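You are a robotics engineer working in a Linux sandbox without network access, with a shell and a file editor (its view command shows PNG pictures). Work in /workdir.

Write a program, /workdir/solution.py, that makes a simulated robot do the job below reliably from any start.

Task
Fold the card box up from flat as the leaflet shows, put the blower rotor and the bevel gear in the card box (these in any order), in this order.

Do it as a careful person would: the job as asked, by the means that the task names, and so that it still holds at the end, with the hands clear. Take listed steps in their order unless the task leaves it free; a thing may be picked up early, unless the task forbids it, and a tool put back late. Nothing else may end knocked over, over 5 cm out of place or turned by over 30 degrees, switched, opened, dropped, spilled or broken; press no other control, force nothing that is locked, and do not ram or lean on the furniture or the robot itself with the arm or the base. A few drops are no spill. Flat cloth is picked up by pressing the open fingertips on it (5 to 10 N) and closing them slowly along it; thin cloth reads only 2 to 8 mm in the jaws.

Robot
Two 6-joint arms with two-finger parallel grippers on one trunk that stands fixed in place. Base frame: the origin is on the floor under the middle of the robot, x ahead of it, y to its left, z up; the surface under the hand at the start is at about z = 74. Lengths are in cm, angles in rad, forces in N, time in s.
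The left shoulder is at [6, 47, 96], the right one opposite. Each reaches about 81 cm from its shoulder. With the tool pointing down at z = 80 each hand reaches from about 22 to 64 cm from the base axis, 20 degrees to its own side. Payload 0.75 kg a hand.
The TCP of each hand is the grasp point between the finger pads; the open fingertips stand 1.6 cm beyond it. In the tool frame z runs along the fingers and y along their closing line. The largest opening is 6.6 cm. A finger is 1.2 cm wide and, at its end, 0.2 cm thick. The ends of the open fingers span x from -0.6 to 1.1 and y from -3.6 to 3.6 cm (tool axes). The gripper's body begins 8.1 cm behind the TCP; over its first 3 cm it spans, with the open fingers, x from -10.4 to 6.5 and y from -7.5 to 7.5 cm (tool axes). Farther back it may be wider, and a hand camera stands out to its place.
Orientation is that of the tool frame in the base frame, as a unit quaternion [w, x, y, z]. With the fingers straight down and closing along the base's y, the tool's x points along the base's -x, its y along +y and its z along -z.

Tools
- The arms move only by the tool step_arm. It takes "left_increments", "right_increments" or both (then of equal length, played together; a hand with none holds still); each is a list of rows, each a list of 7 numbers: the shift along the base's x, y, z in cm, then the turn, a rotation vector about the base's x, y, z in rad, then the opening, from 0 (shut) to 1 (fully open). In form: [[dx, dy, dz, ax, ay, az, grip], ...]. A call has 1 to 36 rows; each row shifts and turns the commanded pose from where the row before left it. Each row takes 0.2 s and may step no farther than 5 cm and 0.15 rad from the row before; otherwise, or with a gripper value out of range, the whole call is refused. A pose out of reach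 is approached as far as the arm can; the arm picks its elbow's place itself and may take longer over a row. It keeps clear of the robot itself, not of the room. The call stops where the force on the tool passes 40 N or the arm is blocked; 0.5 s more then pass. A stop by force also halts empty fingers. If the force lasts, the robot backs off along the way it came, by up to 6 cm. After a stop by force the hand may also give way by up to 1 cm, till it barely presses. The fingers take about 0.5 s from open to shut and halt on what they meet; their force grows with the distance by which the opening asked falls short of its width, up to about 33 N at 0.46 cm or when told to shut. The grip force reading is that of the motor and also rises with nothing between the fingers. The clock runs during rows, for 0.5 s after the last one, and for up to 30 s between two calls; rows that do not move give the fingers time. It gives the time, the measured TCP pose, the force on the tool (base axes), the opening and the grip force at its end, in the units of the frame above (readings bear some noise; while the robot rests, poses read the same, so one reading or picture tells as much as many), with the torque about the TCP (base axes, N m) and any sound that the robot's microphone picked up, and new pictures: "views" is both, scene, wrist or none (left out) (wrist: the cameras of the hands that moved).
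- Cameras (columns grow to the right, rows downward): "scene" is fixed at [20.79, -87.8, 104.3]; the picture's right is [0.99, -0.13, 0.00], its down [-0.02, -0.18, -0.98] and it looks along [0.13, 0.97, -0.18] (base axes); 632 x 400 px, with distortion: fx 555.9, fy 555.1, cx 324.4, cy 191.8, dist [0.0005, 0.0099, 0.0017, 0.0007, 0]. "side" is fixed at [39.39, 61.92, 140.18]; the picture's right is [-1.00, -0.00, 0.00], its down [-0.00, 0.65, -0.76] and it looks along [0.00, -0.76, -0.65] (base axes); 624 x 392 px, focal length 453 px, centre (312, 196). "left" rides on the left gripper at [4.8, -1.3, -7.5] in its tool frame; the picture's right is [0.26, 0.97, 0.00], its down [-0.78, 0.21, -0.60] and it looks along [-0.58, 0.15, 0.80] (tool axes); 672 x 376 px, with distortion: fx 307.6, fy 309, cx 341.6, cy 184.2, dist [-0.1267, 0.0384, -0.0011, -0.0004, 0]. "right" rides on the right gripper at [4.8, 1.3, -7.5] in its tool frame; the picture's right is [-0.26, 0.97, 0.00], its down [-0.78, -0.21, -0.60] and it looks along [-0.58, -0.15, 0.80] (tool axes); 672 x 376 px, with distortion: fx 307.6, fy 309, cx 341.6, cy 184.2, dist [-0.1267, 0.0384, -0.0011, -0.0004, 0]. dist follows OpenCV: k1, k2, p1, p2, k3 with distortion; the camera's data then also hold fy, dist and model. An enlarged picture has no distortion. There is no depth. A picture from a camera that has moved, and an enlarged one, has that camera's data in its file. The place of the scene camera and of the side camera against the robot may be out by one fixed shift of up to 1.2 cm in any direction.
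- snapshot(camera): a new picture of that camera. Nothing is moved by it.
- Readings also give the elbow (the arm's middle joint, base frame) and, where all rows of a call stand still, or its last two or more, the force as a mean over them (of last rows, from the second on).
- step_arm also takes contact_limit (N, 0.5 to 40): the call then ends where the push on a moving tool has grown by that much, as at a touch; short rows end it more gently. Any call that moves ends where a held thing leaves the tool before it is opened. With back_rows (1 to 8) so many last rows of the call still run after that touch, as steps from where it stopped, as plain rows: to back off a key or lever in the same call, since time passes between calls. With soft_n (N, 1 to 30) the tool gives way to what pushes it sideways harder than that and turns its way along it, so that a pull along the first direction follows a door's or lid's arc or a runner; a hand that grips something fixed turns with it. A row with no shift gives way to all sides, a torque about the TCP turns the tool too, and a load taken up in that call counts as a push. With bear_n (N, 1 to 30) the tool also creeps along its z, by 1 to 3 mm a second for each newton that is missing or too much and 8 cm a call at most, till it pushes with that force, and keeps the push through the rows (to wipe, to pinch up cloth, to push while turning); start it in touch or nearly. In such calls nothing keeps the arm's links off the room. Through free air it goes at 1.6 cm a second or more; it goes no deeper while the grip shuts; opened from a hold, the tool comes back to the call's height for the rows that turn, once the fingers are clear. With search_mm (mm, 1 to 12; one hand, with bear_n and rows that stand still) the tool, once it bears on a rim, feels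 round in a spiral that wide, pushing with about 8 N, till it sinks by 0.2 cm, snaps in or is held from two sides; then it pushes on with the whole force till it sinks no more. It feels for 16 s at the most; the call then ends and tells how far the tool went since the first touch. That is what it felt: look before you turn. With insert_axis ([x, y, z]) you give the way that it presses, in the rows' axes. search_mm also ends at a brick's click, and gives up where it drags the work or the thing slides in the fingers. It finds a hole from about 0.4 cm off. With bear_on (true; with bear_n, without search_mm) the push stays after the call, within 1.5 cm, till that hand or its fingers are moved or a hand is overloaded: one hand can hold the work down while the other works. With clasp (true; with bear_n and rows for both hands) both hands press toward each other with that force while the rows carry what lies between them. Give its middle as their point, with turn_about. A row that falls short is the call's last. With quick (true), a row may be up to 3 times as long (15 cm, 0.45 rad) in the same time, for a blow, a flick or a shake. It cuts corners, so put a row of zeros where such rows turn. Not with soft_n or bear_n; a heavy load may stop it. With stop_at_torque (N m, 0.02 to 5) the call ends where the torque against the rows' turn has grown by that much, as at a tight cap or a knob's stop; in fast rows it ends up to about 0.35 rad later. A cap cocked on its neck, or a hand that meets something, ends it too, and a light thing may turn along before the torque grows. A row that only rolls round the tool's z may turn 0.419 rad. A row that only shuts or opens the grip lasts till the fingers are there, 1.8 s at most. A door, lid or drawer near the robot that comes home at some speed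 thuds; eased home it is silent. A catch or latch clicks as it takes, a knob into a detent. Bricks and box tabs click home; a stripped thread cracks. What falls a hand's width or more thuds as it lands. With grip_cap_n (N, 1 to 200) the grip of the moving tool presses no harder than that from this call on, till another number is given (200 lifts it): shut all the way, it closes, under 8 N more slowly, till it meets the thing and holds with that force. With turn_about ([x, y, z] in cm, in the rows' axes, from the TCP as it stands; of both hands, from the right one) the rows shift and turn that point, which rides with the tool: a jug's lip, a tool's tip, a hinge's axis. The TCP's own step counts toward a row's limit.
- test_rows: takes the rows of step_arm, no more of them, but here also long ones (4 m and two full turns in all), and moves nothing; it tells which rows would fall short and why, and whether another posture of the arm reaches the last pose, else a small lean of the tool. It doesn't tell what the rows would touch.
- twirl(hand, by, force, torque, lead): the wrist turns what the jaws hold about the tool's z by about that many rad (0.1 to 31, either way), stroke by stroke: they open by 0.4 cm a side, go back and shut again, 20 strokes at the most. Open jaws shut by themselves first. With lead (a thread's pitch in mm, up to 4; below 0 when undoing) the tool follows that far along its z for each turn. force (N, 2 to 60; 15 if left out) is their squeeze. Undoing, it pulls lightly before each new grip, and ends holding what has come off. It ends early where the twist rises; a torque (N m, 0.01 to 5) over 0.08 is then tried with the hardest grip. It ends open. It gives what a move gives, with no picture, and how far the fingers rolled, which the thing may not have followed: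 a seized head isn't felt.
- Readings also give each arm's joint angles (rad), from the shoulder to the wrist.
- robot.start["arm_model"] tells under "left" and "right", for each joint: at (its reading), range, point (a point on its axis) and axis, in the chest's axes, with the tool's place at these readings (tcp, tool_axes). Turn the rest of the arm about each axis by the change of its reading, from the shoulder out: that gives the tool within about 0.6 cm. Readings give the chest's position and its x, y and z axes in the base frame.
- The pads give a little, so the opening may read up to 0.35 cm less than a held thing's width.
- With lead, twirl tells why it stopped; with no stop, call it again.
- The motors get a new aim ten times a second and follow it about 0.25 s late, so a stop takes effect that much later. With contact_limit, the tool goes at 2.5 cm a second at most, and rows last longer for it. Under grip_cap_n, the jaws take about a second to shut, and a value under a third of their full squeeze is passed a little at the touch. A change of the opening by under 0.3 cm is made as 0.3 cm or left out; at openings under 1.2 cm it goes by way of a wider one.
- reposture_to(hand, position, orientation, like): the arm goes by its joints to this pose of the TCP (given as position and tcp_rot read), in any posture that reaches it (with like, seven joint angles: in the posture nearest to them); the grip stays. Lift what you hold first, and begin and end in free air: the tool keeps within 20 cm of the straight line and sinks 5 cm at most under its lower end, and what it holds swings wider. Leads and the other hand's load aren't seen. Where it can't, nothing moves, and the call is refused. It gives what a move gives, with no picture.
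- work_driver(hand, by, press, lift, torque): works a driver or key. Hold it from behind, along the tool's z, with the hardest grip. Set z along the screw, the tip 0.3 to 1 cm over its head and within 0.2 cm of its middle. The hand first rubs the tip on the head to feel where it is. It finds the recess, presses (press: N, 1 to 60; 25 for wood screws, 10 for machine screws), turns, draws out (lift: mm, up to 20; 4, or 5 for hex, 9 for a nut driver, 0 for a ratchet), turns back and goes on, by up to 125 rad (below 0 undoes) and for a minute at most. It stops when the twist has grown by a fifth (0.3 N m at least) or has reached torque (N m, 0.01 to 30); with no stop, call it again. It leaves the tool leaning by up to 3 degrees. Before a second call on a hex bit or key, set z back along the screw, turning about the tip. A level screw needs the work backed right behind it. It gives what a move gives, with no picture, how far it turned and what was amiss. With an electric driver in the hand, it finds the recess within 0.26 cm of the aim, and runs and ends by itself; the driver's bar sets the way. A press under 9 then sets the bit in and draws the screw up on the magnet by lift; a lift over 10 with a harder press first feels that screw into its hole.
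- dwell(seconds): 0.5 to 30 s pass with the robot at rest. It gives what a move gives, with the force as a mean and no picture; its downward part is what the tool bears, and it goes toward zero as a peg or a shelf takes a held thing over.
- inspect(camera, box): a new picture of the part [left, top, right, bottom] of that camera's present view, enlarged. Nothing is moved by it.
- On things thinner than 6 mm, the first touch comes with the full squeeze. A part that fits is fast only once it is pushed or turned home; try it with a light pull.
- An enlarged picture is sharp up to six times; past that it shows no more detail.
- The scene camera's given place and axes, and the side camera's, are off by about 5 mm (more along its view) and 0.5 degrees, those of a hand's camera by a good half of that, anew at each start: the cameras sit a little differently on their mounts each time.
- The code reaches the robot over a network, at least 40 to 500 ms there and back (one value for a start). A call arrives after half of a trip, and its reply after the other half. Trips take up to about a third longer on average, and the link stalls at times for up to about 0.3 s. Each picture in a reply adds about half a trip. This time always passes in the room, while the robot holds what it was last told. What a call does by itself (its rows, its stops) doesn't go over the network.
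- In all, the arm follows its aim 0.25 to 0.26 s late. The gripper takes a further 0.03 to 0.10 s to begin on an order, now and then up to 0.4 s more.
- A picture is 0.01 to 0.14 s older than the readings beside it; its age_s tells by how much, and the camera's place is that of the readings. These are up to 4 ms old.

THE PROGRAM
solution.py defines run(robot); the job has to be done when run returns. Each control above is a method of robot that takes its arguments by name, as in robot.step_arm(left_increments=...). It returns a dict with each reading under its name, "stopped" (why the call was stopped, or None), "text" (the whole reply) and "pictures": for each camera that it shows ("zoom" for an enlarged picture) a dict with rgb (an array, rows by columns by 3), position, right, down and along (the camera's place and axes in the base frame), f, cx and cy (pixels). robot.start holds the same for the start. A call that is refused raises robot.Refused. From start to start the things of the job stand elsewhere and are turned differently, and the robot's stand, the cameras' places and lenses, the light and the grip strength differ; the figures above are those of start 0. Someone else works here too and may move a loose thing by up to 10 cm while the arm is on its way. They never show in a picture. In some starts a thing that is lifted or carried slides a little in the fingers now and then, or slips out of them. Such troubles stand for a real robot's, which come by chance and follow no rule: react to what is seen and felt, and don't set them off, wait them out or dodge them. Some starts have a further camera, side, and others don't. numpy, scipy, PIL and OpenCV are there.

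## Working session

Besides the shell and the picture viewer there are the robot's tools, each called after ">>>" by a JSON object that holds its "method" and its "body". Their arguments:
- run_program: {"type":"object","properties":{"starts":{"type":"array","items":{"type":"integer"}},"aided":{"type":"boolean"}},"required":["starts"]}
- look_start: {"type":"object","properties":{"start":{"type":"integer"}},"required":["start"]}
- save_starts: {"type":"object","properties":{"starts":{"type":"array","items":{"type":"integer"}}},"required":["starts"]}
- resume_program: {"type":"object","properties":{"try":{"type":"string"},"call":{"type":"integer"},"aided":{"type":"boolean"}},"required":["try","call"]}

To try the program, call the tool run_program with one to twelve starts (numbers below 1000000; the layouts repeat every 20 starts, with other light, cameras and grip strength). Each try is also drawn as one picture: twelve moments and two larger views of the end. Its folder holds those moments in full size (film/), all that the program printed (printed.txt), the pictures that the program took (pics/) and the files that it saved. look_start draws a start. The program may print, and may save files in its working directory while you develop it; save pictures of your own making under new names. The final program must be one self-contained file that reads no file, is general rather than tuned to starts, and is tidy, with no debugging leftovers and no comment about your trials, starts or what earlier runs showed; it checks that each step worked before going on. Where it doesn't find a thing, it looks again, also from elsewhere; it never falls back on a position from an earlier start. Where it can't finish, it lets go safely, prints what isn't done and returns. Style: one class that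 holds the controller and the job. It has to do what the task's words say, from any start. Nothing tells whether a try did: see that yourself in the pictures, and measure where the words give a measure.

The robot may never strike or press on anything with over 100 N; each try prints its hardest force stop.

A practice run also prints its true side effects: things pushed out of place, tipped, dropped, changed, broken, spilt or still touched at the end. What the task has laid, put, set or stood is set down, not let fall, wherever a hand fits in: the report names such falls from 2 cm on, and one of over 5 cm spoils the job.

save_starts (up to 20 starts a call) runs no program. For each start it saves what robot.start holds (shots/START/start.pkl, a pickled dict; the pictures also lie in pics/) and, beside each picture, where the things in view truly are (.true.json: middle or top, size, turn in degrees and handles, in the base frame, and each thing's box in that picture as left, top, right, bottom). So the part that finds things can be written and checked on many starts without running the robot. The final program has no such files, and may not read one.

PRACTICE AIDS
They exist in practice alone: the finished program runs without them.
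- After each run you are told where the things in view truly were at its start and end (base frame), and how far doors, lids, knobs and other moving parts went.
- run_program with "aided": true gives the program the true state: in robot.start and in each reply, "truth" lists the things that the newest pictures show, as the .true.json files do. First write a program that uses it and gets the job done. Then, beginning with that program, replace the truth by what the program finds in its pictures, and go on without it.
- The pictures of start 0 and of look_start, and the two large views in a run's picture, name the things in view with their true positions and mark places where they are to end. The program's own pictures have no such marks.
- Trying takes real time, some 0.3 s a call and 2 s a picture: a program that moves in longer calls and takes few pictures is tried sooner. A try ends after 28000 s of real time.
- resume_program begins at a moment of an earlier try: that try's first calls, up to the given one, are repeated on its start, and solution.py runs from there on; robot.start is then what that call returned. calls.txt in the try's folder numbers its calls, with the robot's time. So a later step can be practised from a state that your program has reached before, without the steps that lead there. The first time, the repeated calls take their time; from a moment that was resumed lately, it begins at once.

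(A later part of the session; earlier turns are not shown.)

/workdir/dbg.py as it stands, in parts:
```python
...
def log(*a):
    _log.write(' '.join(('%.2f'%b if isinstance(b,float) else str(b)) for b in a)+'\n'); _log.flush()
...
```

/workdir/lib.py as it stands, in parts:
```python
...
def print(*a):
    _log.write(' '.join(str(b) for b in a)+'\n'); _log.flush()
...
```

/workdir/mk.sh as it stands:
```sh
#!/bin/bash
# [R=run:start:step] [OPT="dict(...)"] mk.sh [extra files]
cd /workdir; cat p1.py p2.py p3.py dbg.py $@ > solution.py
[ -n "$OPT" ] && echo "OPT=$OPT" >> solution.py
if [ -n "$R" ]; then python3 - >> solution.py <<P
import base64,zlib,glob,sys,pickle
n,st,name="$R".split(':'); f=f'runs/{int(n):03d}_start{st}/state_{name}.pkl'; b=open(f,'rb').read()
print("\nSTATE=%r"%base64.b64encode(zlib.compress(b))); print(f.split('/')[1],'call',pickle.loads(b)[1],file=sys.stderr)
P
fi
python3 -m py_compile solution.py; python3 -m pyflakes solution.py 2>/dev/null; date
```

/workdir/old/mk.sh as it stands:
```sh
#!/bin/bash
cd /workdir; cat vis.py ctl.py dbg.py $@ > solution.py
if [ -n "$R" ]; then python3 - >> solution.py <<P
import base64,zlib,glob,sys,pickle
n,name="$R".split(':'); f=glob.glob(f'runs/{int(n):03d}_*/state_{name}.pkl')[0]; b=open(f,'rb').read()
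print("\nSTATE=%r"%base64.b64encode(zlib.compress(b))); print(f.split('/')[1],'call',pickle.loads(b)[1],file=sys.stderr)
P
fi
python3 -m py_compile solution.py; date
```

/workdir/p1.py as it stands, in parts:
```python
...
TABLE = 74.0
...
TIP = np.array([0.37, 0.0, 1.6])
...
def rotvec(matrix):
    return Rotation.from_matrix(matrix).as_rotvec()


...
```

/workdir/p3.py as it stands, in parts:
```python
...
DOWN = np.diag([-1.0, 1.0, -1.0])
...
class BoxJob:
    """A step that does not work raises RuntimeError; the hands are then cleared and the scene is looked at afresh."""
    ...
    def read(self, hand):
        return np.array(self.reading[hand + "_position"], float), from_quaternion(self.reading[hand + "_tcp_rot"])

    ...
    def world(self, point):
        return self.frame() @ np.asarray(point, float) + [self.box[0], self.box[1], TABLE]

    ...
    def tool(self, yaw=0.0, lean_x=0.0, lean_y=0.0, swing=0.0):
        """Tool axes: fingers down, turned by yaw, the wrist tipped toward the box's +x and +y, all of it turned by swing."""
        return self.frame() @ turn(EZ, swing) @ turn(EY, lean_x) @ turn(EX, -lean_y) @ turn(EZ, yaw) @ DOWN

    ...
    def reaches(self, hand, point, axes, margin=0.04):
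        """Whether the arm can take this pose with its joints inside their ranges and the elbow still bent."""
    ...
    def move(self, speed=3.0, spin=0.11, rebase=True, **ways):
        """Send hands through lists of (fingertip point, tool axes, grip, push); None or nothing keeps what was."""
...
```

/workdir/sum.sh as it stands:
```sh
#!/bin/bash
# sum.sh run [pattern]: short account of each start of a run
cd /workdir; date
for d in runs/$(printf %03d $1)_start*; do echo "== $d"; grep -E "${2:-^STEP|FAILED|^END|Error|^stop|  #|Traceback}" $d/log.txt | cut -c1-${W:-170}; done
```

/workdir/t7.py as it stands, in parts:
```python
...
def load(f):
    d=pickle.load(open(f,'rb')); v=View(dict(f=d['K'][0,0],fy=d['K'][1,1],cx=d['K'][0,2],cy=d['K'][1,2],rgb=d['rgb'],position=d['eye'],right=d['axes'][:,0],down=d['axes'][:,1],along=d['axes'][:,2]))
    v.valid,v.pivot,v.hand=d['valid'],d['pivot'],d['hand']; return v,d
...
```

>>> {"method": "run_program", "body": {"starts": [0,3,10,13], "aided": true}}

```text
start 0: the program ran to its end; ended at 212 s after 143 calls; force stops 0; side effects: om box right side is still touched; picture: runs/069_start0/film.png
truly, at the start (base frame, cm): card box middle [35.4, 0.5, 74.1], turned -54.0 degrees; blower rotor middle [32.0, -25.2, 75.7], turned -102.0 degrees; card box inside top [35.7, 0.7, 74.3], turned -54.0 degrees; bevel gear middle [39.9, -26.9, 75.6], turned -102.0 degrees; order tray middle [35.9, -26.0, 74.6], turned -102.0 degrees; folded teal t-shirt middle [57.2, -40.0, 79.2], turned -90.0 degrees; folded teal t-shirt middle [58.3, -40.1, 77.1], turned -89.0 degrees; folded teal t-shirt middle [57.4, -39.8, 75.0], turned -91.0 degrees; card box right front ear middle [35.5, -16.1, 74.1], turned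 to 0.0 degrees (shut 90.0, open 0.0); card box right inner wall middle [47.7, -16.4, 74.1], turned to 0.0 degrees (shut 90.0, open 0.0); card box left outer wall middle [27.1, 11.8, 74.1], turned to 0.0 degrees (shut 90.0, open 0.0); card box right wall top middle [45.7, -13.6, 74.1], turned to 0.0 degrees (shut 90.0, open 0.0); card box left front ear middle [19.6, 5.7, 74.1], turned to 0.0 degrees (shut 90.0, open 0.0); card box front wall middle [27.5, -5.3, 74.1], turned to 0.0 degrees (shut 90.0, open 0.0); card box left wall top middle [25.0, 14.6, 74.1], turned to 0.0 degrees (shut 90.0, open 0.0); card box right outer wall middle [43.7, -10.8, 74.1], turned to 0.0 degrees (shut 90.0, open 0.0)
truly, at the end (base frame, cm): card box middle [28.5, 17.3, 74.2], turned -85.0 degrees; blower rotor middle [32.0, -25.2, 75.7], turned -102.0 degrees; card box inside top [28.9, 17.3, 74.3], turned -85.0 degrees; bevel gear middle [39.9, -26.9, 75.6], turned -102.0 degrees; card box right outer wall middle [29.7, 3.3, 74.1], turned to -0.0 degrees (shut 90.0, open 0.0); card box right wall top middle [30.0, -0.2, 74.1], turned to 0.4 degrees (shut 90.0, open 0.0); card box right inner wall middle [30.4, -3.6, 74.2], turned to -0.0 degrees (shut 90.0, open 0.0); card box right front ear middle [20.1, 3.0, 74.2], turned to 0.0 degrees (shut 90.0, open 0.0); card box right back ear middle [39.3, 4.7, 74.2], turned to 0.0 degrees (shut 90.0, open 0.0); card box back wall middle [38.3, 18.1, 74.2], turned to -0.0 degrees (shut 90.0, open 0.0); card box front wall middle [18.7, 16.4, 74.2], turned to 0.0 degrees (shut 90.0, open 0.0); card box left back ear middle [36.9, 31.6, 74.2], turned to 0.0 degrees (shut 90.0, open 0.0); card box left outer wall middle [27.3, 31.2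, 74.2], turned to -0.0 degrees (shut 90.0, open 0.0); order tray middle [35.9, -26.0, 74.6], turned -102.0 degrees; box leaflet middle [71.3, 1.0, 87.3], turned -108.0 degrees; card box left front ear middle [17.7, 29.8, 74.2], turned to 0.0 degrees (shut 90.0, open 0.0)
truly, parts that move: card box right front ear turns from 90 (shut) to 0 (open) degrees: 0 at the start, 0 to 0 on the way, 0 at the end; card box right inner wall turns from 90 (shut) to 0 (open) degrees: 0 at the start, 0 to 0 on the way, -0 at the end; card box left outer wall turns from 90 (shut) to 0 (open) degrees: 0 at the start, 0 to 0 on the way, -0 at the end; card box right wall top turns from 90 (shut) to 0 (open) degrees: 0 at the start, 0 to 0.4 on the way, 0.4 at the end; card box left front ear turns from 90 (shut) to 0 (open) degrees: 0 at the start, 0 to 0 on the way, 0 at the end; card box front wall turns from 90 (shut) to 0 (open) degrees: 0 at the start, 0 to 0 on the way, 0 at the end; card box left wall top turns from 90 (shut) to 0 (open) degrees: 0 at the start, 0 to 0.3 on the way, 0.3 at the end; card box right outer wall turns from 90 (shut) to 0 (open) degrees: 0 at the start, 0 to 0 on the way, -0 at the end

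start 3: the program ran to its end; ended at 357 s after 195 calls; force stops 0; side effects: om box is still touched; picture: runs/069_start3/film.png
truly, at the start (base frame, cm): card box middle [26.0, 19.8, 74.1], turned -66.0 degrees; blower rotor middle [25.2, -20.2, 75.7], turned -3.0 degrees; card box inside top [26.4, 19.9, 74.3], turned -66.0 degrees; bevel gear middle [25.6, -12.2, 75.6], turned -3.0 degrees; card box back wall middle [35.0, 23.8, 74.1], turned to 0.0 degrees (shut 90.0, open 0.0); card box left back ear middle [29.3, 36.0, 74.1], turned to 0.0 degrees (shut 90.0, open 0.0); card box left outer wall middle [20.3, 32.5, 74.1], turned to 0.0 degrees (shut 90.0, open 0.0); card box left wall top middle [18.9, 35.7, 74.1], turned to 0.0 degrees (shut 90.0, open 0.0); order tray middle [25.4, -16.2, 74.6], turned -3.0 degrees; card box right back ear middle [40.4, 11.4, 74.1], turned to 0.0 degrees (shut 90.0, open 0.0); card box right inner wall middle [34.6, 0.7, 74.1], turned to 0.0 degrees (shut 90.0, open 0.0); card box left inner wall middle [17.4, 38.8, 74.1], turned to 0.0 degrees (shut 90.0, open 0.0); card box right wall top middle [33.2, 3.8, 74.1], turned to 0.0 degrees (shut 90.0, open 0.0); box leaflet middle [63.5, 19.4, 87.3], turned -107.0 degrees; card box right outer wall middle [31.7, 7.0, 74.1], turned to 0.0 degrees (shut 90.0, open 0.0); card box right front ear middle [22.7, 3.5, 74.1], turned to 0.0 degrees (shut 90.0, open 0.0)
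truly, at the end (base frame, cm): card box middle [37.5, 18.3, 74.1], turned -86.0 degrees; blower rotor middle [25.2, -20.2, 75.7], turned -3.0 degrees; card box inside top [37.9, 18.3, 74.3], turned -86.0 degrees; bevel gear middle [25.6, -12.2, 75.6], turned -3.0 degrees; card box right outer wall middle [38.6, 4.3, 74.2], turned to 0.0 degrees (shut 90.0, open 0.0); card box right wall top middle [38.9, 0.8, 74.2], turned to 0.5 degrees (shut 90.0, open 0.0); card box right back ear middle [45.9, 5.4, 77.1], turned to -8.9 degrees (shut 90.0, open 0.0); card box right front ear middle [31.6, 4.3, 77.2], turned to -0.8 degrees (shut 90.0, open 0.0); card box front wall middle [30.6, 17.7, 77.3], turned to 84.4 degrees (shut 90.0, open 0.0); card box right inner wall middle [39.2, -2.6, 74.2], turned to 0.0 degrees (shut 90.0, open 0.0); card box back wall middle [44.4, 18.8, 77.3], turned to 84.9 degrees (shut 90.0, open 0.0); card box left front ear middle [29.5, 31.2, 77.2], turned to -0.8 degrees (shut 90.0, open 0.0); card box left outer wall middle [36.5, 32.2, 74.2], turned to 0.0 degrees (shut 90.0, open 0.0); card box left back ear middle [43.8, 32.2, 77.1], turned to -8.9 degrees (shut 90.0, open 0.0); card box left wall top middle [36.2, 35.7, 74.2], turned to 0.1 degrees (shut 90.0, open 0.0); box leaflet middle [63.5, 19.4, 87.3], turned -107.0 degrees
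truly, parts that move: card box back wall turns from 90 (shut) to 0 (open) degrees: 0 at the start, 0 to 144.1 on the way, 84.9 at the end; card box left back ear turns from 90 (shut) to 0 (open) degrees: 0 at the start, -21.5 to 0.2 on the way, -8.9 at the end; card box left outer wall turns from 90 (shut) to 0 (open) degrees: 0 at the start, 0 to 0 on the way, 0 at the end; card box left wall top turns from 90 (shut) to 0 (open) degrees: 0 at the start, 0 to 0.1 on the way, 0.1 at the end; card box right back ear turns from 90 (shut) to 0 (open) degrees: 0 at the start, -21.5 to 0 on the way, -8.9 at the end; card box right inner wall turns from 90 (shut) to 0 (open) degrees: 0 at the start, 0 to 0 on the way, 0 at the end; card box left inner wall turns from 90 (shut) to 0 (open) degrees: 0 at the start, 0 to 0 on the way, -0 at the end; card box right wall top turns from 90 (shut) to 0 (open) degrees: 0 at the start, 0 to 0.5 on the way, 0.5 at the end

start 10: the program ran to its end; ended at 348 s after 221 calls; force stops 0; side effects: om box is still touched; picture: runs/069_start10/film.png
truly, at the start (base frame, cm): card box middle [35.0, 14.2, 74.1], turned -90.0 degrees; blower rotor middle [31.6, -16.5, 75.7], turned -112.0 degrees; card box inside top [35.4, 14.2, 74.3], turned -90.0 degrees; bevel gear middle [39.0, -19.6, 75.6], turned -112.0 degrees; card box left back ear middle [44.8, 27.6, 74.1], turned to 0.0 degrees (shut 90.0, open 0.0); card box left outer wall middle [35.1, 28.2, 74.1], turned to 0.0 degrees (shut 90.0, open 0.0); card box left wall top middle [35.1, 31.7, 74.1], turned to 0.0 degrees (shut 90.0, open 0.0); card box back wall middle [44.9, 14.2, 74.1], turned to 0.0 degrees (shut 90.0, open 0.0); card box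 left inner wall middle [35.1, 35.1, 74.1], turned to 0.0 degrees (shut 90.0, open 0.0); card box right inner wall middle [35.0, -6.7, 74.1], turned to 0.0 degrees (shut 90.0, open 0.0); order tray middle [35.3, -18.0, 74.6], turned -112.0 degrees; card box right wall top middle [35.0, -3.3, 74.1], turned to 0.0 degrees (shut 90.0, open 0.0); card box right outer wall middle [35.0, 0.2, 74.1], turned to 0.0 degrees (shut 90.0, open 0.0); card box left front ear middle [25.4, 27.7, 74.1], turned to 0.0 degrees (shut 90.0, open 0.0); card box right front ear middle [25.3, 0.7, 74.1], turned to 0.0 degrees (shut 90.0, open 0.0); card box right back ear middle [44.7, 0.7, 74.1], turned to 0.0 degrees (shut 90.0, open 0.0)
truly, at the end (base frame, cm): card box middle [39.2, 16.8, 74.1], turned -93.0 degrees; blower rotor middle [31.6, -16.5, 75.7], turned -112.0 degrees; card box inside top [39.6, 16.8, 74.3], turned -93.0 degrees; bevel gear middle [39.0, -19.6, 75.6], turned -112.0 degrees; card box right outer wall middle [38.5, 2.9, 74.2], turned to 0.2 degrees (shut 90.0, open 0.0); card box right wall top middle [38.4, -0.6, 74.2], turned to 0.4 degrees (shut 90.0, open 0.0); card box right back ear middle [45.9, 3.1, 77.1], turned to -8.8 degrees (shut 90.0, open 0.0); card box right front ear middle [31.5, 3.7, 77.1], turned to -0.8 degrees (shut 90.0, open 0.0); card box front wall middle [32.2, 17.2, 77.3], turned to 82.4 degrees (shut 90.0, open 0.0); card box right inner wall middle [38.2, -4.1, 74.2], turned to -0.0 degrees (shut 90.0, open 0.0); card box back wall middle [46.1, 16.5, 77.3], turned to 85.2 degrees (shut 90.0, open 0.0); card box left front ear middle [32.8, 30.6, 77.1], turned to -0.8 degrees (shut 90.0, open 0.0); card box left outer wall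 middle [39.9, 30.8, 74.2], turned to 0.0 degrees (shut 90.0, open 0.0); card box left back ear middle [47.2, 29.9, 77.1], turned to -8.8 degrees (shut 90.0, open 0.0); order tray middle [35.3, -18.0, 74.6], turned -112.0 degrees; card box left wall top middle [40.1, 34.3, 74.2], turned to 0.3 degrees (shut 90.0, open 0.0)
truly, parts that move: card box left back ear turns from 90 (shut) to 0 (open) degrees: 0 at the start, -21.6 to 0 on the way, -8.8 at the end; card box left outer wall turns from 90 (shut) to 0 (open) degrees: 0 at the start, -0.1 to 0 on the way, 0 at the end; card box left wall top turns from 90 (shut) to 0 (open) degrees: 0 at the start, 0 to 0.3 on the way, 0.3 at the end; card box back wall turns from 90 (shut) to 0 (open) degrees: 0 at the start, 0 to 144.2 on the way, 85.2 at the end; card box left inner wall turns from 90 (shut) to 0 (open) degrees: 0 at the start, 0 to 0 on the way, -0 at the end; card box right inner wall turns from 90 (shut) to 0 (open) degrees: 0 at the start, 0 to 0 on the way, -0 at the end; card box right wall top turns from 90 (shut) to 0 (open) degrees: 0 at the start, 0 to 0.4 on the way, 0.4 at the end; card box right outer wall turns from 90 (shut) to 0 (open) degrees: 0 at the start, 0 to 1.5 on the way, 0.2 at the end

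start 13: the program ran to its end; ended at 273 s after 175 calls; force stops 1, the hardest at 42 N; side effects: om box is still touched; picture: runs/069_start13/film.png
truly, at the start (base frame, cm): card box middle [35.3, 26.6, 74.1], turned -66.0 degrees; blower rotor middle [22.0, -6.6, 75.7], turned -100.0 degrees; card box inside top [35.6, 26.8, 74.3], turned -66.0 degrees; bevel gear middle [29.9, -7.9, 75.6], turned -100.0 degrees; order tray middle [25.9, -7.2, 74.6], turned -100.0 degrees; card box right front ear middle [31.9, 10.4, 74.1], turned to 0.0 degrees (shut 90.0, open 0.0); card box left back ear middle [38.6, 42.9, 74.1], turned to 0.0 degrees (shut 90.0, open 0.0); card box left outer wall middle [29.5, 39.4, 74.1], turned to 0.0 degrees (shut 90.0, open 0.0); card box left wall top middle [28.1, 42.6, 74.1], turned to 0.0 degrees (shut 90.0, open 0.0); card box right inner wall middle [43.8, 7.6, 74.1], turned to 0.0 degrees (shut 90.0, open 0.0); card box right wall top middle [42.4, 10.7, 74.1], turned to 0.0 degrees (shut 90.0, open 0.0); card box back wall middle [44.2, 30.7, 74.1], turned to 0.0 degrees (shut 90.0, open 0.0); card box left inner wall middle [26.7, 45.7, 74.1], turned to 0.0 degrees (shut 90.0, open 0.0); card box right outer wall middle [41.0, 13.9, 74.1], turned to 0.0 degrees (shut 90.0, open 0.0); card box front wall middle [26.3, 22.6, 74.1], turned to 0.0 degrees (shut 90.0, open 0.0); card box left front ear middle [20.9, 35.0, 74.1], turned to 0.0 degrees (shut 90.0, open 0.0)
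truly, at the end (base frame, cm): card box middle [39.0, 20.9, 74.1], turned -88.0 degrees; blower rotor middle [21.9, -6.9, 75.7], turned -100.0 degrees; card box inside top [39.4, 21.0, 74.3], turned -88.0 degrees; bevel gear middle [29.7, -8.3, 75.6], turned -100.0 degrees; card box right outer wall middle [39.5, 7.0, 74.2], turned to 0.0 degrees (shut 90.0, open 0.0); card box right wall top middle [39.7, 3.5, 74.2], turned to 0.5 degrees (shut 90.0, open 0.0); card box right back ear middle [46.7, 7.8, 77.1], turned to -3.1 degrees (shut 90.0, open 0.0); card box right front ear middle [32.2, 7.2, 77.1], turned to 0.1 degrees (shut 90.0, open 0.0); card box front wall middle [31.7, 20.7, 77.3], turned to 78.2 degrees (shut 90.0, open 0.0); card box right inner wall middle [39.8, 0.0, 74.2], turned to 0.0 degrees (shut 90.0, open 0.0); card box back wall middle [46.0, 21.2, 77.3], turned to 83.4 degrees (shut 90.0, open 0.0); card box left front ear middle [31.2, 34.1, 77.1], turned to 0.0 degrees (shut 90.0, open 0.0); order tray middle [25.8, -7.6, 74.6], turned -100.0 degrees; card box left outer wall middle [38.4, 34.9, 74.2], turned to 0.0 degrees (shut 90.0, open 0.0); card box left back ear middle [45.6, 34.7, 77.1], turned to -3.0 degrees (shut 90.0, open 0.0); card box left wall top middle [38.3, 38.4, 74.2], turned to 0.3 degrees (shut 90.0, open 0.0)
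truly, parts that move: card box right front ear turns from 90 (shut) to 0 (open) degrees: 0 at the start, 0 to 1.3 on the way, 0.1 at the end; card box left back ear turns from 90 (shut) to 0 (open) degrees: 0 at the start, -15.9 to 0 on the way, -3 at the end; card box left outer wall turns from 90 (shut) to 0 (open) degrees: 0 at the start, 0 to 0.1 on the way, 0 at the end; card box left wall top turns from 90 (shut) to 0 (open) degrees: 0 at the start, 0 to 0.3 on the way, 0.3 at the end; card box right inner wall turns from 90 (shut) to 0 (open) degrees: 0 at the start, 0 to 0 on the way, 0 at the end; card box right wall top turns from 90 (shut) to 0 (open) degrees: 0 at the start, 0 to 0.5 on the way, 0.5 at the end; card box back wall turns from 90 (shut) to 0 (open) degrees: 0 at the start, 0 to 142.2 on the way, 83.4 at the end; card box left inner wall turns from 90 (shut) to 0 (open) degrees: 0 at the start, 0 to 0 on the way, -0 at the end
```

```bash
cd /workdir; ./sum.sh 69
```

```text
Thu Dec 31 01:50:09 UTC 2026
== runs/069_start0
STEP 1 survey  call 0 t0 |  box[35.4  0.5 36. ] t0
STEP 2 slide_blank  call 6 t6 |  box[35.4  0.5 36. ] t0
STEP 3 survey  call 17 t32 |  box[31.3 15.8  9. ] t0
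STEP 4 slide_blank  call 25 t43 |  box[31.3 15.8  8. ] t0
STEP 5 survey  call 36 t66 |  box[31.6 17.4  5. ] t0
FAILED RuntimeError('the blower rotor is not in sight') ['survey:747']  box[31.9 17.4  4. ] t0
STEP 6 survey  call 45 t78 |  box[31.9 17.4  4. ] t0
STEP 7 open_wall 1 call 51 t89 |  box[31.9 17.4  4. ] t0
STEP 8 slide_blank  call 87 t136 |  box[28.7 17.2  6. ] t0
STEP 9 survey  call 98 t153 |  box[32.3 17.4  3. ] t0
STEP 10 open_wall 1 call 106 t164 |  box[32.6 17.4  2. ] t0
STEP 11 slide_blank  call 143 t211 |  box[28.5 17.3  5. ] t0
stop
== runs/069_start10
STEP 1 survey  call 0 t0 |  box[35.  14.2  0. ] t0
STEP 2 slide_blank  call 6 t5 |  box[35.  14.2  0. ] t0
STEP 3 survey  call 17 t32 |  box[32.  16.4  0. ] t0
STEP 4 open_wall 1 call 25 t44 |  box[32.  16.5  0. ] t0
STEP 5 open_wall 1 call 58 t92 | B0 box[30.9 16.2  4. ] t0
STEP 6 slide_blank  call 91 t131 |  box[29.4 15.   9. ] t0
STEP 7 survey  call 102 t150 |  box[32.8 16.6  0. ] t0
STEP 8 open_wall 1 call 110 t163 |  box[32.8 16.7  1. ] t0
STEP 9 raise_wall 1 call 145 t214 | B22 box[31.8 16.5  3. ] t0
STEP 10 open_wall -1 call 165 t258 | B86 rb-9 lb-9 box[31.3 16.7  6. ] t0
STEP 11 raise_wall -1 call 204 t306 | F22 B85 rb-9 lb-9 box[36.7 16.1  7. ] t0
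STEP 12 fold_ear -1 1 call 221 t347 | F82 B85 rf-1 lf-1 rb-9 lb-9 box[39.2 16.8 -3. ] t0
stop
== runs/069_start13
STEP 1 survey  call 0 t0 |  box[35.3 26.6 24. ] t0
STEP 2 slide_blank  call 6 t5 |  box[35.3 26.6 24. ] t0
  # ["right hand out of reach, approached as far as the arm can: row 12 (row 12: the arm would meet the robot's body; short by 0.7 cm and 0.0 rad)"]
FAILED RuntimeError('a pose was out of reach') ['slide_blank:848', 'drag:814', 'move:630']  box[33.2 23.3  8. ] t0
STEP 3 survey  call 20 t31 |  box[33.2 23.3  8. ] t0
STEP 4 slide_blank  call 28 t42 |  box[32.7 23.8  6. ] t0
STEP 5 survey  call 41 t67 |  box[31.7 21.4  1. ] t0
STEP 6 open_wall 1 call 49 t79 |  box[31.2 21.3  0. ] t0
STEP 7 raise_wall 1 call 88 t128 | B23 box[31.1 22.   2. ] t0
STEP 8 open_wall -1 call 106 t167 | B85 rb-3 lb-3 box[31.2 22.8  6. ] t0
  # ["left hand out of reach, approached as far as the arm can: row 3 (row 3: the arm would meet the robot's body; short by 0.6 cm and 0.017 rad)"]
  # ['stops so far: 1, the hardest at 42 N', 'stopped in row 3 (right hand): the force on the tool passed its limit at 42 N (the readings are from after the stop); the co
FAILED RuntimeError('a move was stopped') ['open_wall:914', 'move:625'] F20 B84 rb-3 lb-3 Rt0 box[36.3 20.6  8. ] t0
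STEP 9 survey  call 144 t207 | F20 B84 rb-3 lb-3 Rt0 box[36.3 20.6  8. ] t0
STEP 10 raise_wall -1 call 152 t218 | F20 B84 rb-3 lb-3 Rt0 box[36.3 20.5  8. ] t0
  # ["left hand out of reach, approached as far as the arm can: row 2 (row 2: the arm would meet the robot's body; short by 1.5 cm and 0.0 rad)"]
  # ["left hand out of reach, approached as far as the arm can: row 1 (row 1: the arm would meet the robot's body; short by 1.3 cm and 0.0 rad)"]
  # ["left hand out of reach, approached as far as the arm can: row 1 (row 1: the arm would meet the robot's body; short by 1.3 cm and 0.0 rad)"]
STEP 11 fold_ear -1 1 call 175 t273 | F78 B83 rb-3 lb-3 Rt0 box[39.  20.9  2. ] t0
stop
== runs/069_start3
STEP 1 survey  call 0 t0 |  box[26.  19.8 24. ] t0
STEP 2 slide_blank  call 6 t6 |  box[26.  19.8 24. ] t0
STEP 3 survey  call 17 t36 |  box[32.3 17.8  4. ] t0
STEP 4 open_wall 1 call 25 t50 |  box[32.6 17.8  5. ] t0
STEP 5 slide_blank  call 57 t102 | B0 box[31.5 18.   8. ] t0
STEP 6 survey  call 68 t124 | B0 box[33.  17.5 -1. ] t0
STEP 7 open_wall 1 call 76 t138 | B0 box[33.3 17.5 -2. ] t0
STEP 8 raise_wall 1 call 112 t198 | B19 box[29.4 17.6  1. ] t0
STEP 9 open_wall -1 call 136 t253 | B86 rb-9 lb-9 box[30.9 17.6  6. ] t0
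STEP 10 raise_wall -1 call 175 t308 | F26 B85 rf1 rb-9 lb-9 Rt0 box[35.4 17.1 12. ] t0
  # ["left hand out of reach, approached as far as the arm can: row 1 (row 1: the arm would meet the robot's body; short by 0.6 cm and 0.0 rad)"]
  # ["left hand out of reach, approached as far as the arm can: row 1 (row 1: the arm would meet the robot's body; short by 0.7 cm and 0.017 rad)"]
  # ["left hand out of reach, approached as far as the arm can: row 1 (row 1: the arm would meet the robot's body; short by 0.5 cm and 0.017 rad)"]
STEP 11 fold_ear -1 1 call 195 t356 | F84 B85 rf-1 lf-1 rb-9 lb-9 Rt0 box[37.5 18.3  4. ] t0
stop
```

```bash
cd /workdir; awk '/^STEP 7/,/^STEP 8/' runs/069_start0/log.txt | cut -c1-150; awk '/^STEP 4/,/^STEP 5/' runs/069_start10/log.txt | cut -c1-150; awk '/^STEP 8/,/^STEP 9/' runs/069_start10/log.txt | cut -c1-150
```

```text
STEP 7 open_wall 1 call 51 t89 |  box[31.9 17.4  4. ] t0
 hover right (0.5, -13.5) 28
 look14 r 20+119/86 box [ 1.7 -0.6 -3.4] dz -0.90 w [-4.  -2.1 -1.2] B-1
 slid [32.   17.    0.62] t109 r [ -0.4 -13.9   0.5] F [5. 3. 7.] op 6.6/0 |  box[29.8 17.3  3. ] t0
 clamp [  0.    0.  -28.2] t114 r [ -0.5 -14.    0.5] F [ 7. 12. 24.] op 6.6/0 |  box[29.8 17.3  3. ] t0
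 hold t114 r [ -0.5 -14.    0.5] F [ 7. 12. 24.] op 6.6/0 |  box[29.8 17.3  3. ] t0
 axes left (90, 9, 8)
 look15 l 10+109/156 box [ 0.2 -0.1 -0.9] dz -0.24 w [2.2 0.3 1.6] B-1
 down -0.03 t120 l [10.  -9.3  0.6] F [ 1. -2. 12.] op 6.6/0 |  box[29.8 17.3  3. ] t0
   m [0.1 0.2 0. ] [ 5. -2.  8.] [ 9.7 -9.1  0.6] H26  box[29.8 17.3  3. ] t0
   m [-0.1  0.3  0.1] [7. 2. 4.] [ 9.5 -9.   0.6] H24  box[29.7 17.3  3. ] t0
   m [-0.2  0.3  0.1] [20. -6.  2.] [ 9.4 -9.   0.6] H29  box[29.5 17.2  4. ] t0
   m [-0.5  0.9  0.1] [20. -4.  2.] [ 9.1 -8.4  0.7] H31  box[28.9 17.3  6. ] t0
   m [-0.6  0.9  0.1] [17. -1. -0.] [ 9.1 -8.4  0.7] H31  box[28.9 17.4  6. ] t0
   m [-0.6  0.9  0.1] [19. -3. -2.] [ 9.1 -8.4  0.7] H31  box[28.8 17.4  6. ] t0
   m [-0.6  0.9 -0. ] [19. -2. -4.] [ 9.  -8.4  0.8] H32 B0 box[28.8 17.4  6. ] t0
   m [-0.6  1.  -0. ] [20. -2. -3.] [ 9.  -8.3  1.1] H31 B3 box[28.8 17.4  6. ] t0
   m [-4.4 -0.8 -0.4] [ 6. -5. -3.] [  5.2 -10.1   1.2] H31  box[28.7 17.4  6. ] t0
   m [-4.9 -0.8 -0.7] [ 5. -6. -4.] [  4.6 -10.1   1.4] H31  box[28.7 17.4  6. ] t0
   m [-4.8 -0.8 -0.8] [ 6. -6. -3.] [  4.4 -10.1   1.9] H31  box[28.7 17.4  6. ] t0
   m [-4.6 -0.7 -0.9] [ 5. -6. -3.] [  4.4 -10.    2.4] H32  box[28.7 17.4  6. ] t0
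   m [-4.4 -0.4 -0.9] [ 2. -2. -2.] [ 4.3 -9.7  3. ] H30  box[28.7 17.4  6. ] t0
   m [-3.9 -0.4 -0.9] [ 4. -6. -3.] [ 4.4 -9.7  3.5] H31  box[28.7 17.4  6. ] t0
   m [-3.4 -0.3 -0.9] [ 6. -5. -3.] [ 4.5 -9.6  4. ] H27  box[28.7 17.4  6. ] t0
   m [-3.1 -0.1 -1. ] [ 6. -7. -3.] [ 4.3 -9.4  4.4] H27  box[28.7 17.4  6. ] t0
   m [-2.7 -0.1 -0.9] [ 5. -5. -1.] [ 4.2 -9.4  4.8] H26  box[28.7 17.4  6. ] t0
 look16 l 10+107/142 11+107/152 10+108/132 box [ 0.2 -0.1 -0.7] dz -0.18 w [2.3 0.3 1.4] B2
STEP 8 slide_blank  call 87 t136 |  box[28.7 17.2  6. ] t0
STEP 4 open_wall 1 call 25 t44 |  box[32.  16.5  0. ] t0
 hover right (0.5, -13.5) 28
 look7 r 17+137/79 box [ 0.3  0.2 -0.1] dz 0.06 w [ 0.5  1.5 -1.6] 
 clamp [  0.    0.  -22.1] t64 r [  0.6 -13.8   0.6] F [ 5.  9. 23.] op 6.6/0 |  box[32.  16.6  0. ] t0
 hold t64 r [  0.6 -13.8   0.6] F [ 5.  9. 23.] op 6.6/0 |  box[32.  16.6  0. ] t0
 axes left (90, 9, 8)
 look8 l 13+98/163 box [0.2 0.3 0.5] dz 0.02 w [-2.4  0.3  3.6] 
 down -0.10 t74 l [10.1 -9.   0.5] F [-1.  0.  9.] op 6.5/0 |  box[32.  16.5  0. ] t0
   m [0.1 0.3 0. ] [-0.  5.  4.] [ 9.8 -9.   0.5] H21  box[32.  16.5  0. ] t0
   m [-0.1  0.3  0.1] [1. 7. 5.] [ 9.6 -9.   0.6] H21  box[32.1 16.5  0. ] t0
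   m [-0.1  0.4  0.1] [18. -8.  2.] [ 9.5 -8.9  0.6] H24  box[32.  16.5  0. ] t0
   m [-0.6  0.8  0.2] [21. -5. -2.] [ 9.  -8.5  0.6] H26  box[31.1 16.3  3. ] t0
   m [-0.7  0.8  0.2] [21. -5. -3.] [ 8.9 -8.5  0.6] H27  box[31.  16.2  4. ] t0
   m [-0.7  0.8  0.3] [15.  1. -3.] [ 8.9 -8.5  0.8] H27 B1 box[30.9 16.2  4. ] t0
   m [-0.8  0.9  0.2] [15.  1. -4.] [ 8.9 -8.4  0.9] H27 B2 box[30.9 16.2  4. ] t0
   m [-0.8  0.9  0.3] [16.  0. -4.] [ 8.9 -8.4  1.3] H27 B6 box[30.8 16.2  4. ] t0
   m [-4.9 -1.6 -0. ] [ 4. -6. -3.] [  4.7 -10.9   1.4] H27 B0 box[30.9 16.2  4. ] t0
   m [-4.9 -1.4 -0.3] [ 6. -6. -3.] [  4.6 -10.7   1.7] H26 B0 box[30.9 16.2  4. ] t0
   m [-4.8 -1.3 -0.3] [ 7. -7. -3.] [  4.5 -10.6   2.3] H26 B0 box[30.9 16.2  4. ] t0
   m [-4.6 -1.2 -0.5] [ 5. -6. -3.] [  4.4 -10.5   2.8] H26 B0 box[30.9 16.2  4. ] t0
   m [-4.3 -1.1 -0.4] [ 6. -7. -3.] [  4.4 -10.4   3.4] H23 B0 box[30.9 16.2  4. ] t0
   m [-3.9 -0.8 -0.5] [ 7. -7. -3.] [  4.4 -10.1   3.8] H24 B0 box[30.9 16.2  4. ] t0
   m [-3.5 -0.7 -0.6] [ 7. -7. -2.] [  4.3 -10.    4.3] H25 B0 box[30.9 16.2  4. ] t0
   m [-3.  -0.6 -0.5] [ 7. -7. -2.] [ 4.4 -9.9  4.8] H26 B0 box[30.9 16.2  4. ] t0
   m [-2.6 -0.5 -0.5] [ 6. -6. -2.] [ 4.3 -9.8  5.2] H24 B0 box[30.9 16.2  4. ] t0
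 look9 l 8+101/173 8+101/162 8+102/157 box [0.1 0.3 0.2] dz 0.06 w [-2.5  0.2  3.3] 
STEP 5 open_wall 1 call 58 t92 | B0 box[30.9 16.2  4. ] t0
STEP 8 open_wall 1 call 110 t163 |  box[32.8 16.7  1. ] t0
 hover right (0.5, -13.5) 28
 look16 r 20+122/78 box [ 0.1  0.2 -0.1] dz 0.02 w [ 0.4  1.7 -1.1] 
 clamp [  0.    0.  -27.8] t185 r [  0.4 -13.8   0.5] F [ 7.  9. 24.] op 6.6/1 |  box[32.7 16.7  1. ] t0
 hold t185 r [  0.4 -13.8   0.5] F [ 7.  9. 24.] op 6.6/1 |  box[32.7 16.7  1. ] t0
 axes left (90, 9, 8)
 look17 l 12+89/159 box [0.1 0.3 0.2] dz 0.03 w [-2.4  0.3  3.7] 
 down -0.11 t195 l [10.2 -9.2  0.5] F [-3.  1. 12.] op 6.6/0 |  box[32.7 16.7  1. ] t0
   m [0.3 0.1 0.1] [3. 3. 6.] [ 9.9 -9.2  0.5] H28  box[32.7 16.7  1. ] t0
   m [-0.1  0.1  0.1] [2. 6. 6.] [ 9.5 -9.2  0.6] H28  box[32.7 16.6  1. ] t0
   m [-0.2  0.2  0.1] [19. -7.  3.] [ 9.4 -9.1  0.6] H30  box[32.6 16.6  1. ] t0
   m [-0.4  0.4  0.2] [22. -8.  0.] [ 9.2 -8.9  0.6] H31  box[32.2 16.6  2. ] t0
   m [-0.5  0.4  0.2] [18. -3. -2.] [ 9.1 -8.9  0.6] H33  box[32.1 16.5  2. ] t0
   m [-0.5  0.5  0.2] [17. -2. -2.] [ 9.1 -8.8  0.6] H33  box[32.  16.5  3. ] t0
   m [-0.5  0.5  0.1] [18. -2. -4.] [ 9.1 -8.8  0.8] H33 B2 box[32.  16.5  3. ] t0
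   m [-0.6  0.5  0.2] [18. -4. -4.] [ 9.  -8.8  1.2] H33 B5 box[32.  16.5  3. ] t0
   m [-0.6  0.5  0.2] [21. -6. -5.] [ 9.  -8.8  1.7] H33 B10 box[32.  16.5  3. ] t0
   m [-0.5  0.5  0.1] [19. -4. -4.] [ 8.9 -8.8  2.1] H33 B14 box[31.9 16.5  3. ] t0
   m [-0.6  0.6  0.2] [21. -6. -3.] [ 8.7 -8.7  2.8] H32 B20 box[31.9 16.5  3. ] t0
   m [-0.6  0.6  0.2] [19. -6. -1.] [ 8.4 -8.7  3.5] H32 B27 box[31.8 16.5  3. ] t0
   m [-0.5  0.6  0.1] [16. -5. -2.] [ 8.1 -8.7  3.9] H33 B32 box[31.8 16.5  3. ] t0
   m [-0.5  0.6  0.1] [16. -5. -1.] [ 7.8 -8.7  4.4] H35 B37 box[31.8 16.5  3. ] t0
   m [-0.4  0.6  0. ] [15. -4. -0.] [ 7.5 -8.7  4.8] H30 B42 box[31.8 16.5  3. ] t0
   m [-0.4  0.6 -0. ] [13. -5.  0.] [ 7.  -8.7  5.2] H30 B48 box[31.8 16.5  3. ] t0
   m [-0.2  0.5 -0. ] [13. -6.  0.] [ 6.6 -8.8  5.6] H28 B52 box[31.8 16.5  3. ] t0
 look18 l 12+102/119 12+102/118 12+104/113 box [0.  0.2 0.8] dz 0.08 w [-2.4  0.4  3.6] B18
STEP 9 raise_wall 1 call 145 t214 | B22 box[31.8 16.5  3. ] t0
```

```bash
cd /workdir; grep -n "def open_wall" -A42 old/job.py | cut -c1-220; grep -n "def clamp" -A16 old/job.py | cut -c1-200
```

```text
214:    def open_wall(self, side):
215-        index = wall(side)
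216-        for _ in range(5):
217-            choice = self.wall_tool(side, [[10.2 * side, -9.3, 1], [6 * side, -9.3, 4], [11 * side, -9.3, 7]], 9, 8)
218-            self.scoop("left", (6.65 * side, -9.3), side * EX, WALL_LENGTH, choice, 56, 10, 3)
219-            self.look("left", (0.7, 0.7, 3), {index: 8}, [{index: a} for a in (2, 14, 26)])
220-            self.show("left", 'scooped')
221-            if self.angles[index] > 9:
222-                return
223-        raise Trouble("a long wall would not come up")
224-
225-    def raise_wall(self, side):
226-        index = wall(side)
227-        choice = self.wall_tool(side, [[10.5 * side, -2.5, 1], [3 * side, -2.5, 6], [-1.5 * side, -2.5, 2]], 14, 12)
228-        self.sweep("left", (6.65 * side, -2.5), side * EX, WALL_LENGTH, WALL_MOMENT, choice, lambda: self.angles[index], 145, {index: 3})
229-        ears = [ear(side, end) for end in (-1, 1)]
230-        self.look("left", (1, 1, 4), {index: 6, **dict.fromkeys(ears, 3)}, [{}, {index: 60}, {index: 85, **dict.fromkeys(ears, -8)}])
231-        self.show("left", 'swept')
232-
233-    def view_end(self, end, side, loose, guesses=({},)):
234-        """Look at one end of the box from above."""
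235-        hand, spot = HANDS[end < 0], [3 * side, (8 if side else 13) * end, 17]
236-        choice = self.first_reachable(hand, [spot, [0, 6 * end, 17]], [(90 * end, 0, lean * end) for lean in range(12, 40, 4)])
237-        self.travel(hand, self.world(spot), self.tool(*choice), 1)
238-        self.look(hand, (1, 1, 3), loose, guesses)
239-
240-    def fold_ear(self, side, end, peak=136):
241-        """Push an ear round its crease with one fingertip, low down and near its end, so that its wall stays put."""
242-        hand, index = HANDS[end < 0], ear(side, end)
243-
244-        def arc(angle):
245-            reach = np.interp(angle, (0, 70), (5.1, 4.6))
246-            return self.on_panel(index, [8.2 * side, (10.5 + reach) * end, 0], {index: angle, wall(side): 85})
247-
248-        def at(angle, opening, newtons):
249-            axes = self.tool(choice[0], side * np.interp(angle, (20, 110), (8, -12)), *choice[2:])
250-            push = newtons * self.frame() @ unit(arc(angle + 1) - arc(angle))
251-            return self.by_finger(arc(angle), axes, side * EX, opening), axes, opening / OPEN, push
252-
253-        def ahead(angle):
254-            return at(angle, np.interp(angle, (0, 50, 90, 112), (5, 2.4, 2.4, 0)), 2 * (angle > -10))
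255-
256-        choice = self.first_reachable(hand, [arc(90), arc(peak) + [1, -1.5 * end, 0]],
96:    def clamp(self, hand):
97-        """From just over the card, press it down firmly. The reading holds the joints' friction as well."""
98-        self.bear(17, hand)
99-        for _ in range(3):
100-            lack = 25 - self.force(hand)[2]
101-            if abs(lack) < 2.5:
102-                break
103-            self.go(hand, push=self.push[hand] - np.clip(lack, -6, 6) * EZ, rebase=False)
104-        self.show(hand, 'clamp %s' % self.push[hand])
105-
106-    def ease(self, *hands, height=1.0):
107-        self.move(**{hand: [(None, None, None, NO_PUSH), (self.target(hand)[0] + height * EZ,)] for hand in hands})
108-
109-    def shift(self, hand, goal):
110-        """Move the card with the hand that holds it down."""
111-        self.drag(goal, hand)
112-        self.ease(hand)
```

```bash
cd /workdir; cat > /tmp/b.py <<'P'
import pickle,numpy as np,types
src=''.join(open(f).read() for f in('p1.py','p2.py','p3.py'))
G={'log':lambda *a:None}; exec(src,G); globals().update(G)
x=BoxJob(types.SimpleNamespace(start=pickle.load(open('shots/10/start.pkl','rb'))))
print(np.round(x.robot.start['arm_model']['left']['range'],2).tolist())
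for cx,cy in((30,17),(32,17),(32,20),(32,24),(30,20)):
  x.box=np.array([cx,cy,0.])
  for lx in (4,9):
    print(cx,cy,'lx',lx,[(ly,max([yaw for yaw in range(60,130,2) if all(x.reaches('left',x.world(p),x.tool(yaw,lx,ly)) for p in [[10.2,-9.3,1],[6,-9.3,4],[11,-9.3,7]])],default=None)) for ly in (0,3,6,8,12,16)])
P
python3 /tmp/b.py
cat > e1.py <<'P'
def run_(x):
    import re
    x.box=np.zeros(3)
    x.move(left=[(np.array([32,26,95.]),DOWN,1)],right=[(np.array([32,-36,95.]),DOWN,1)])
    def lim(h,y,z,ax):
        p0,R0=x.read(h); p=np.array([33,y,TABLE+z])-ax@TIP
        rows=[[*map(float,p-p0),*map(float,rotvec(ax@R0.T)),1.]]+[[-.5,0,0,0,0,0,1.]]*30
        t=x.robot.test_rows(**{h+'_increments':rows})['text']
        m=re.search(r'row (\d+)[^;]*',t)
        if not m: return '<18'
        return '%.1f%s'%(33-.5*(int(m.group(1))-2),'b' if 'body' in m.group(0) else 'j')
    for c in((90,-9,8),(78,-9,8),(78,-4,4),(65,-9,8),(90,-14,12),(75,-14,12),(60,-14,12),(75,-8,12),(90,0,13)):
        log('left',c,[[lim('left',y,z,x.tool(*c)) for y in(7,12,17,22,30)] for z in(1,7)])
    for c in((-90,0,-13),(-90,0,-28),(-72,0,-35,-18)):
        log('right',c,[[lim('right',y,z,x.tool(*c)) for y in(-5,3,8,12)] for z in(1,)])
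P
./mk.sh e1.py
```

```text
[[-3.05, 3.05], [-1.82, 1.22], [0.0, 0.0], [0.03, 3.11], [-3.05, 3.05], [-1.83, 2.2], [-3.05, 3.05]]
30 17 lx 4 [(0, 122), (3, 124), (6, 126), (8, 128), (12, 128), (16, 128)]
30 17 lx 9 [(0, 126), (3, 128), (6, 128), (8, 128), (12, 128), (16, 128)]
32 17 lx 4 [(0, 124), (3, 126), (6, 128), (8, 128), (12, 128), (16, 128)]
32 17 lx 9 [(0, 126), (3, 128), (6, 128), (8, 128), (12, 128), (16, 128)]
32 20 lx 4 [(0, 126), (3, 128), (6, 128), (8, 128), (12, 128), (16, 128)]
32 20 lx 9 [(0, 128), (3, 128), (6, 128), (8, 128), (12, 128), (16, 128)]
32 24 lx 4 [(0, 128), (3, 128), (6, 128), (8, 128), (12, 128), (16, 128)]
32 24 lx 9 [(0, 128), (3, 128), (6, 128), (8, 128), (12, 128), (16, 128)]
30 20 lx 4 [(0, 124), (3, 128), (6, 128), (8, 128), (12, 128), (16, 128)]
30 20 lx 9 [(0, 128), (3, 128), (6, 128), (8, 128), (12, 128), (16, 128)]
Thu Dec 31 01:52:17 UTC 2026
```

>>> {"method": "run_program", "body": {"starts": [10], "aided": true}}

```text
start 10: the program ran to its end; ended at 30 s after 103 calls; force stops 0; side effects: none; picture: runs/070_start10/film.png
truly, at the start (base frame, cm): card box middle [35.0, 14.2, 74.1], turned -90.0 degrees; blower rotor middle [31.6, -16.5, 75.7], turned -112.0 degrees; card box inside top [35.4, 14.2, 74.3], turned -90.0 degrees; bevel gear middle [39.0, -19.6, 75.6], turned -112.0 degrees; card box left back ear middle [44.8, 27.6, 74.1], turned to 0.0 degrees (shut 90.0, open 0.0); card box left outer wall middle [35.1, 28.2, 74.1], turned to 0.0 degrees (shut 90.0, open 0.0); card box left wall top middle [35.1, 31.7, 74.1], turned to 0.0 degrees (shut 90.0, open 0.0); card box back wall middle [44.9, 14.2, 74.1], turned to 0.0 degrees (shut 90.0, open 0.0); card box left inner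 wall middle [35.1, 35.1, 74.1], turned to 0.0 degrees (shut 90.0, open 0.0); card box right inner wall middle [35.0, -6.7, 74.1], turned to 0.0 degrees (shut 90.0, open 0.0); order tray middle [35.3, -18.0, 74.6], turned -112.0 degrees; card box right wall top middle [35.0, -3.3, 74.1], turned to 0.0 degrees (shut 90.0, open 0.0); card box right outer wall middle [35.0, 0.2, 74.1], turned to 0.0 degrees (shut 90.0, open 0.0); card box left front ear middle [25.4, 27.7, 74.1], turned to 0.0 degrees (shut 90.0, open 0.0); card box right front ear middle [25.3, 0.7, 74.1], turned to 0.0 degrees (shut 90.0, open 0.0); card box right back ear middle [44.7, 0.7, 74.1], turned to 0.0 degrees (shut 90.0, open 0.0)
truly, at the end (base frame, cm): card box middle [35.0, 14.2, 74.1], turned -90.0 degrees; blower rotor middle [31.6, -16.5, 75.7], turned -112.0 degrees; card box inside top [35.4, 14.2, 74.3], turned -90.0 degrees; bevel gear middle [39.0, -19.6, 75.6], turned -112.0 degrees; card box left outer wall middle [35.1, 28.2, 74.1], turned to 0.0 degrees (shut 90.0, open 0.0); card box left wall top middle [35.1, 31.7, 74.1], turned to 0.0 degrees (shut 90.0, open 0.0); card box left front ear middle [25.4, 27.7, 74.1], turned to 0.0 degrees (shut 90.0, open 0.0); card box left inner wall middle [35.1, 35.1, 74.1], turned to 0.0 degrees (shut 90.0, open 0.0); card box left back ear middle [44.8, 27.6, 74.1], turned to 0.0 degrees (shut 90.0, open 0.0); card box front wall middle [25.2, 14.2, 74.1], turned to 0.0 degrees (shut 90.0, open 0.0); card box back wall middle [44.9, 14.2, 74.1], turned to 0.0 degrees (shut 90.0, open 0.0); order tray middle [35.3, -18.0, 74.6], turned -112.0 degrees; folded teal t-shirt middle [57.2, -35.0, 79.2], turned -90.0 degrees; folded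 teal t-shirt middle [58.3, -35.1, 77.1], turned -89.0 degrees; folded teal t-shirt middle [57.5, -34.8, 75.0], turned -91.0 degrees; card box right outer wall middle [35.0, 0.2, 74.1], turned to 0.0 degrees (shut 90.0, open 0.0)
truly, parts that move: card box left back ear turns from 90 (shut) to 0 (open) degrees: 0 at the start, 0 to 0 on the way, 0 at the end; card box left outer wall turns from 90 (shut) to 0 (open) degrees: 0 at the start, 0 to 0 on the way, 0 at the end; card box left wall top turns from 90 (shut) to 0 (open) degrees: 0 at the start, 0 to 0 on the way, 0 at the end; card box back wall turns from 90 (shut) to 0 (open) degrees: 0 at the start, 0 to 0 on the way, 0 at the end; card box left inner wall turns from 90 (shut) to 0 (open) degrees: 0 at the start, 0 to 0 on the way, 0 at the end; card box right inner wall turns from 90 (shut) to 0 (open) degrees: 0 at the start, 0 to 0 on the way, 0 at the end; card box right wall top turns from 90 (shut) to 0 (open) degrees: 0 at the start, 0 to 0 on the way, 0 at the end; card box right outer wall turns from 90 (shut) to 0 (open) degrees: 0 at the start, 0 to 0 on the way, 0 at the end
```

```bash
cd /workdir; cat runs/070_start10/log.txt
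```

```text
left (90, -9, 8) [['27.0b', '27.0b', '27.0b', '27.0b', '27.0b'], ['23.0b', '23.0b', '23.0b', '23.0b', '23.0b']]
left (78, -9, 8) [['27.0b', '27.0b', '27.0b', '27.0b', '27.0b'], ['23.0b', '23.0b', '23.0b', '23.0b', '23.0b']]
left (78, -4, 4) [['25.0b', '25.0b', '25.0b', '25.0b', '25.0b'], ['22.5b', '22.5b', '22.5b', '22.5b', '22.5b']]
left (65, -9, 8) [['27.0b', '27.0b', '27.0b', '27.0b', '27.0b'], ['23.0b', '23.0b', '23.0b', '23.0b', '23.0b']]
left (90, -14, 12) [['28.0b', '28.0b', '28.0b', '28.0b', '28.0b'], ['23.5b', '23.5b', '23.5b', '23.5b', '23.5b']]
left (75, -14, 12) [['28.0b', '28.0b', '28.0b', '28.0b', '28.0b'], ['23.5b', '23.5b', '23.5b', '23.5b', '23.5b']]
left (60, -14, 12) [['27.5b', '27.5b', '27.5b', '27.5b', '27.5j'], ['23.5b', '23.5b', '23.5b', '23.5b', '23.5b']]
left (75, -8, 12) [['27.0b', '27.0b', '27.0b', '27.0b', '27.0b'], ['23.0b', '23.0b', '23.0b', '23.0b', '23.0b']]
left (90, 0, 13) [['24.0b', '24.0b', '24.0b', '24.0b', '24.0b'], ['22.5b', '22.5b', '22.5b', '22.5b', '22.5b']]
right (-90, 0, -13) [['23.5b', '23.5b', '23.5b', '33.5j']]
right (-90, 0, -28) [['25.0b', '25.0b', '25.0b', '25.0b']]
right (-72, 0, -35, -18) [['27.0b', '27.0b', '27.0b', '27.0b']]
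```

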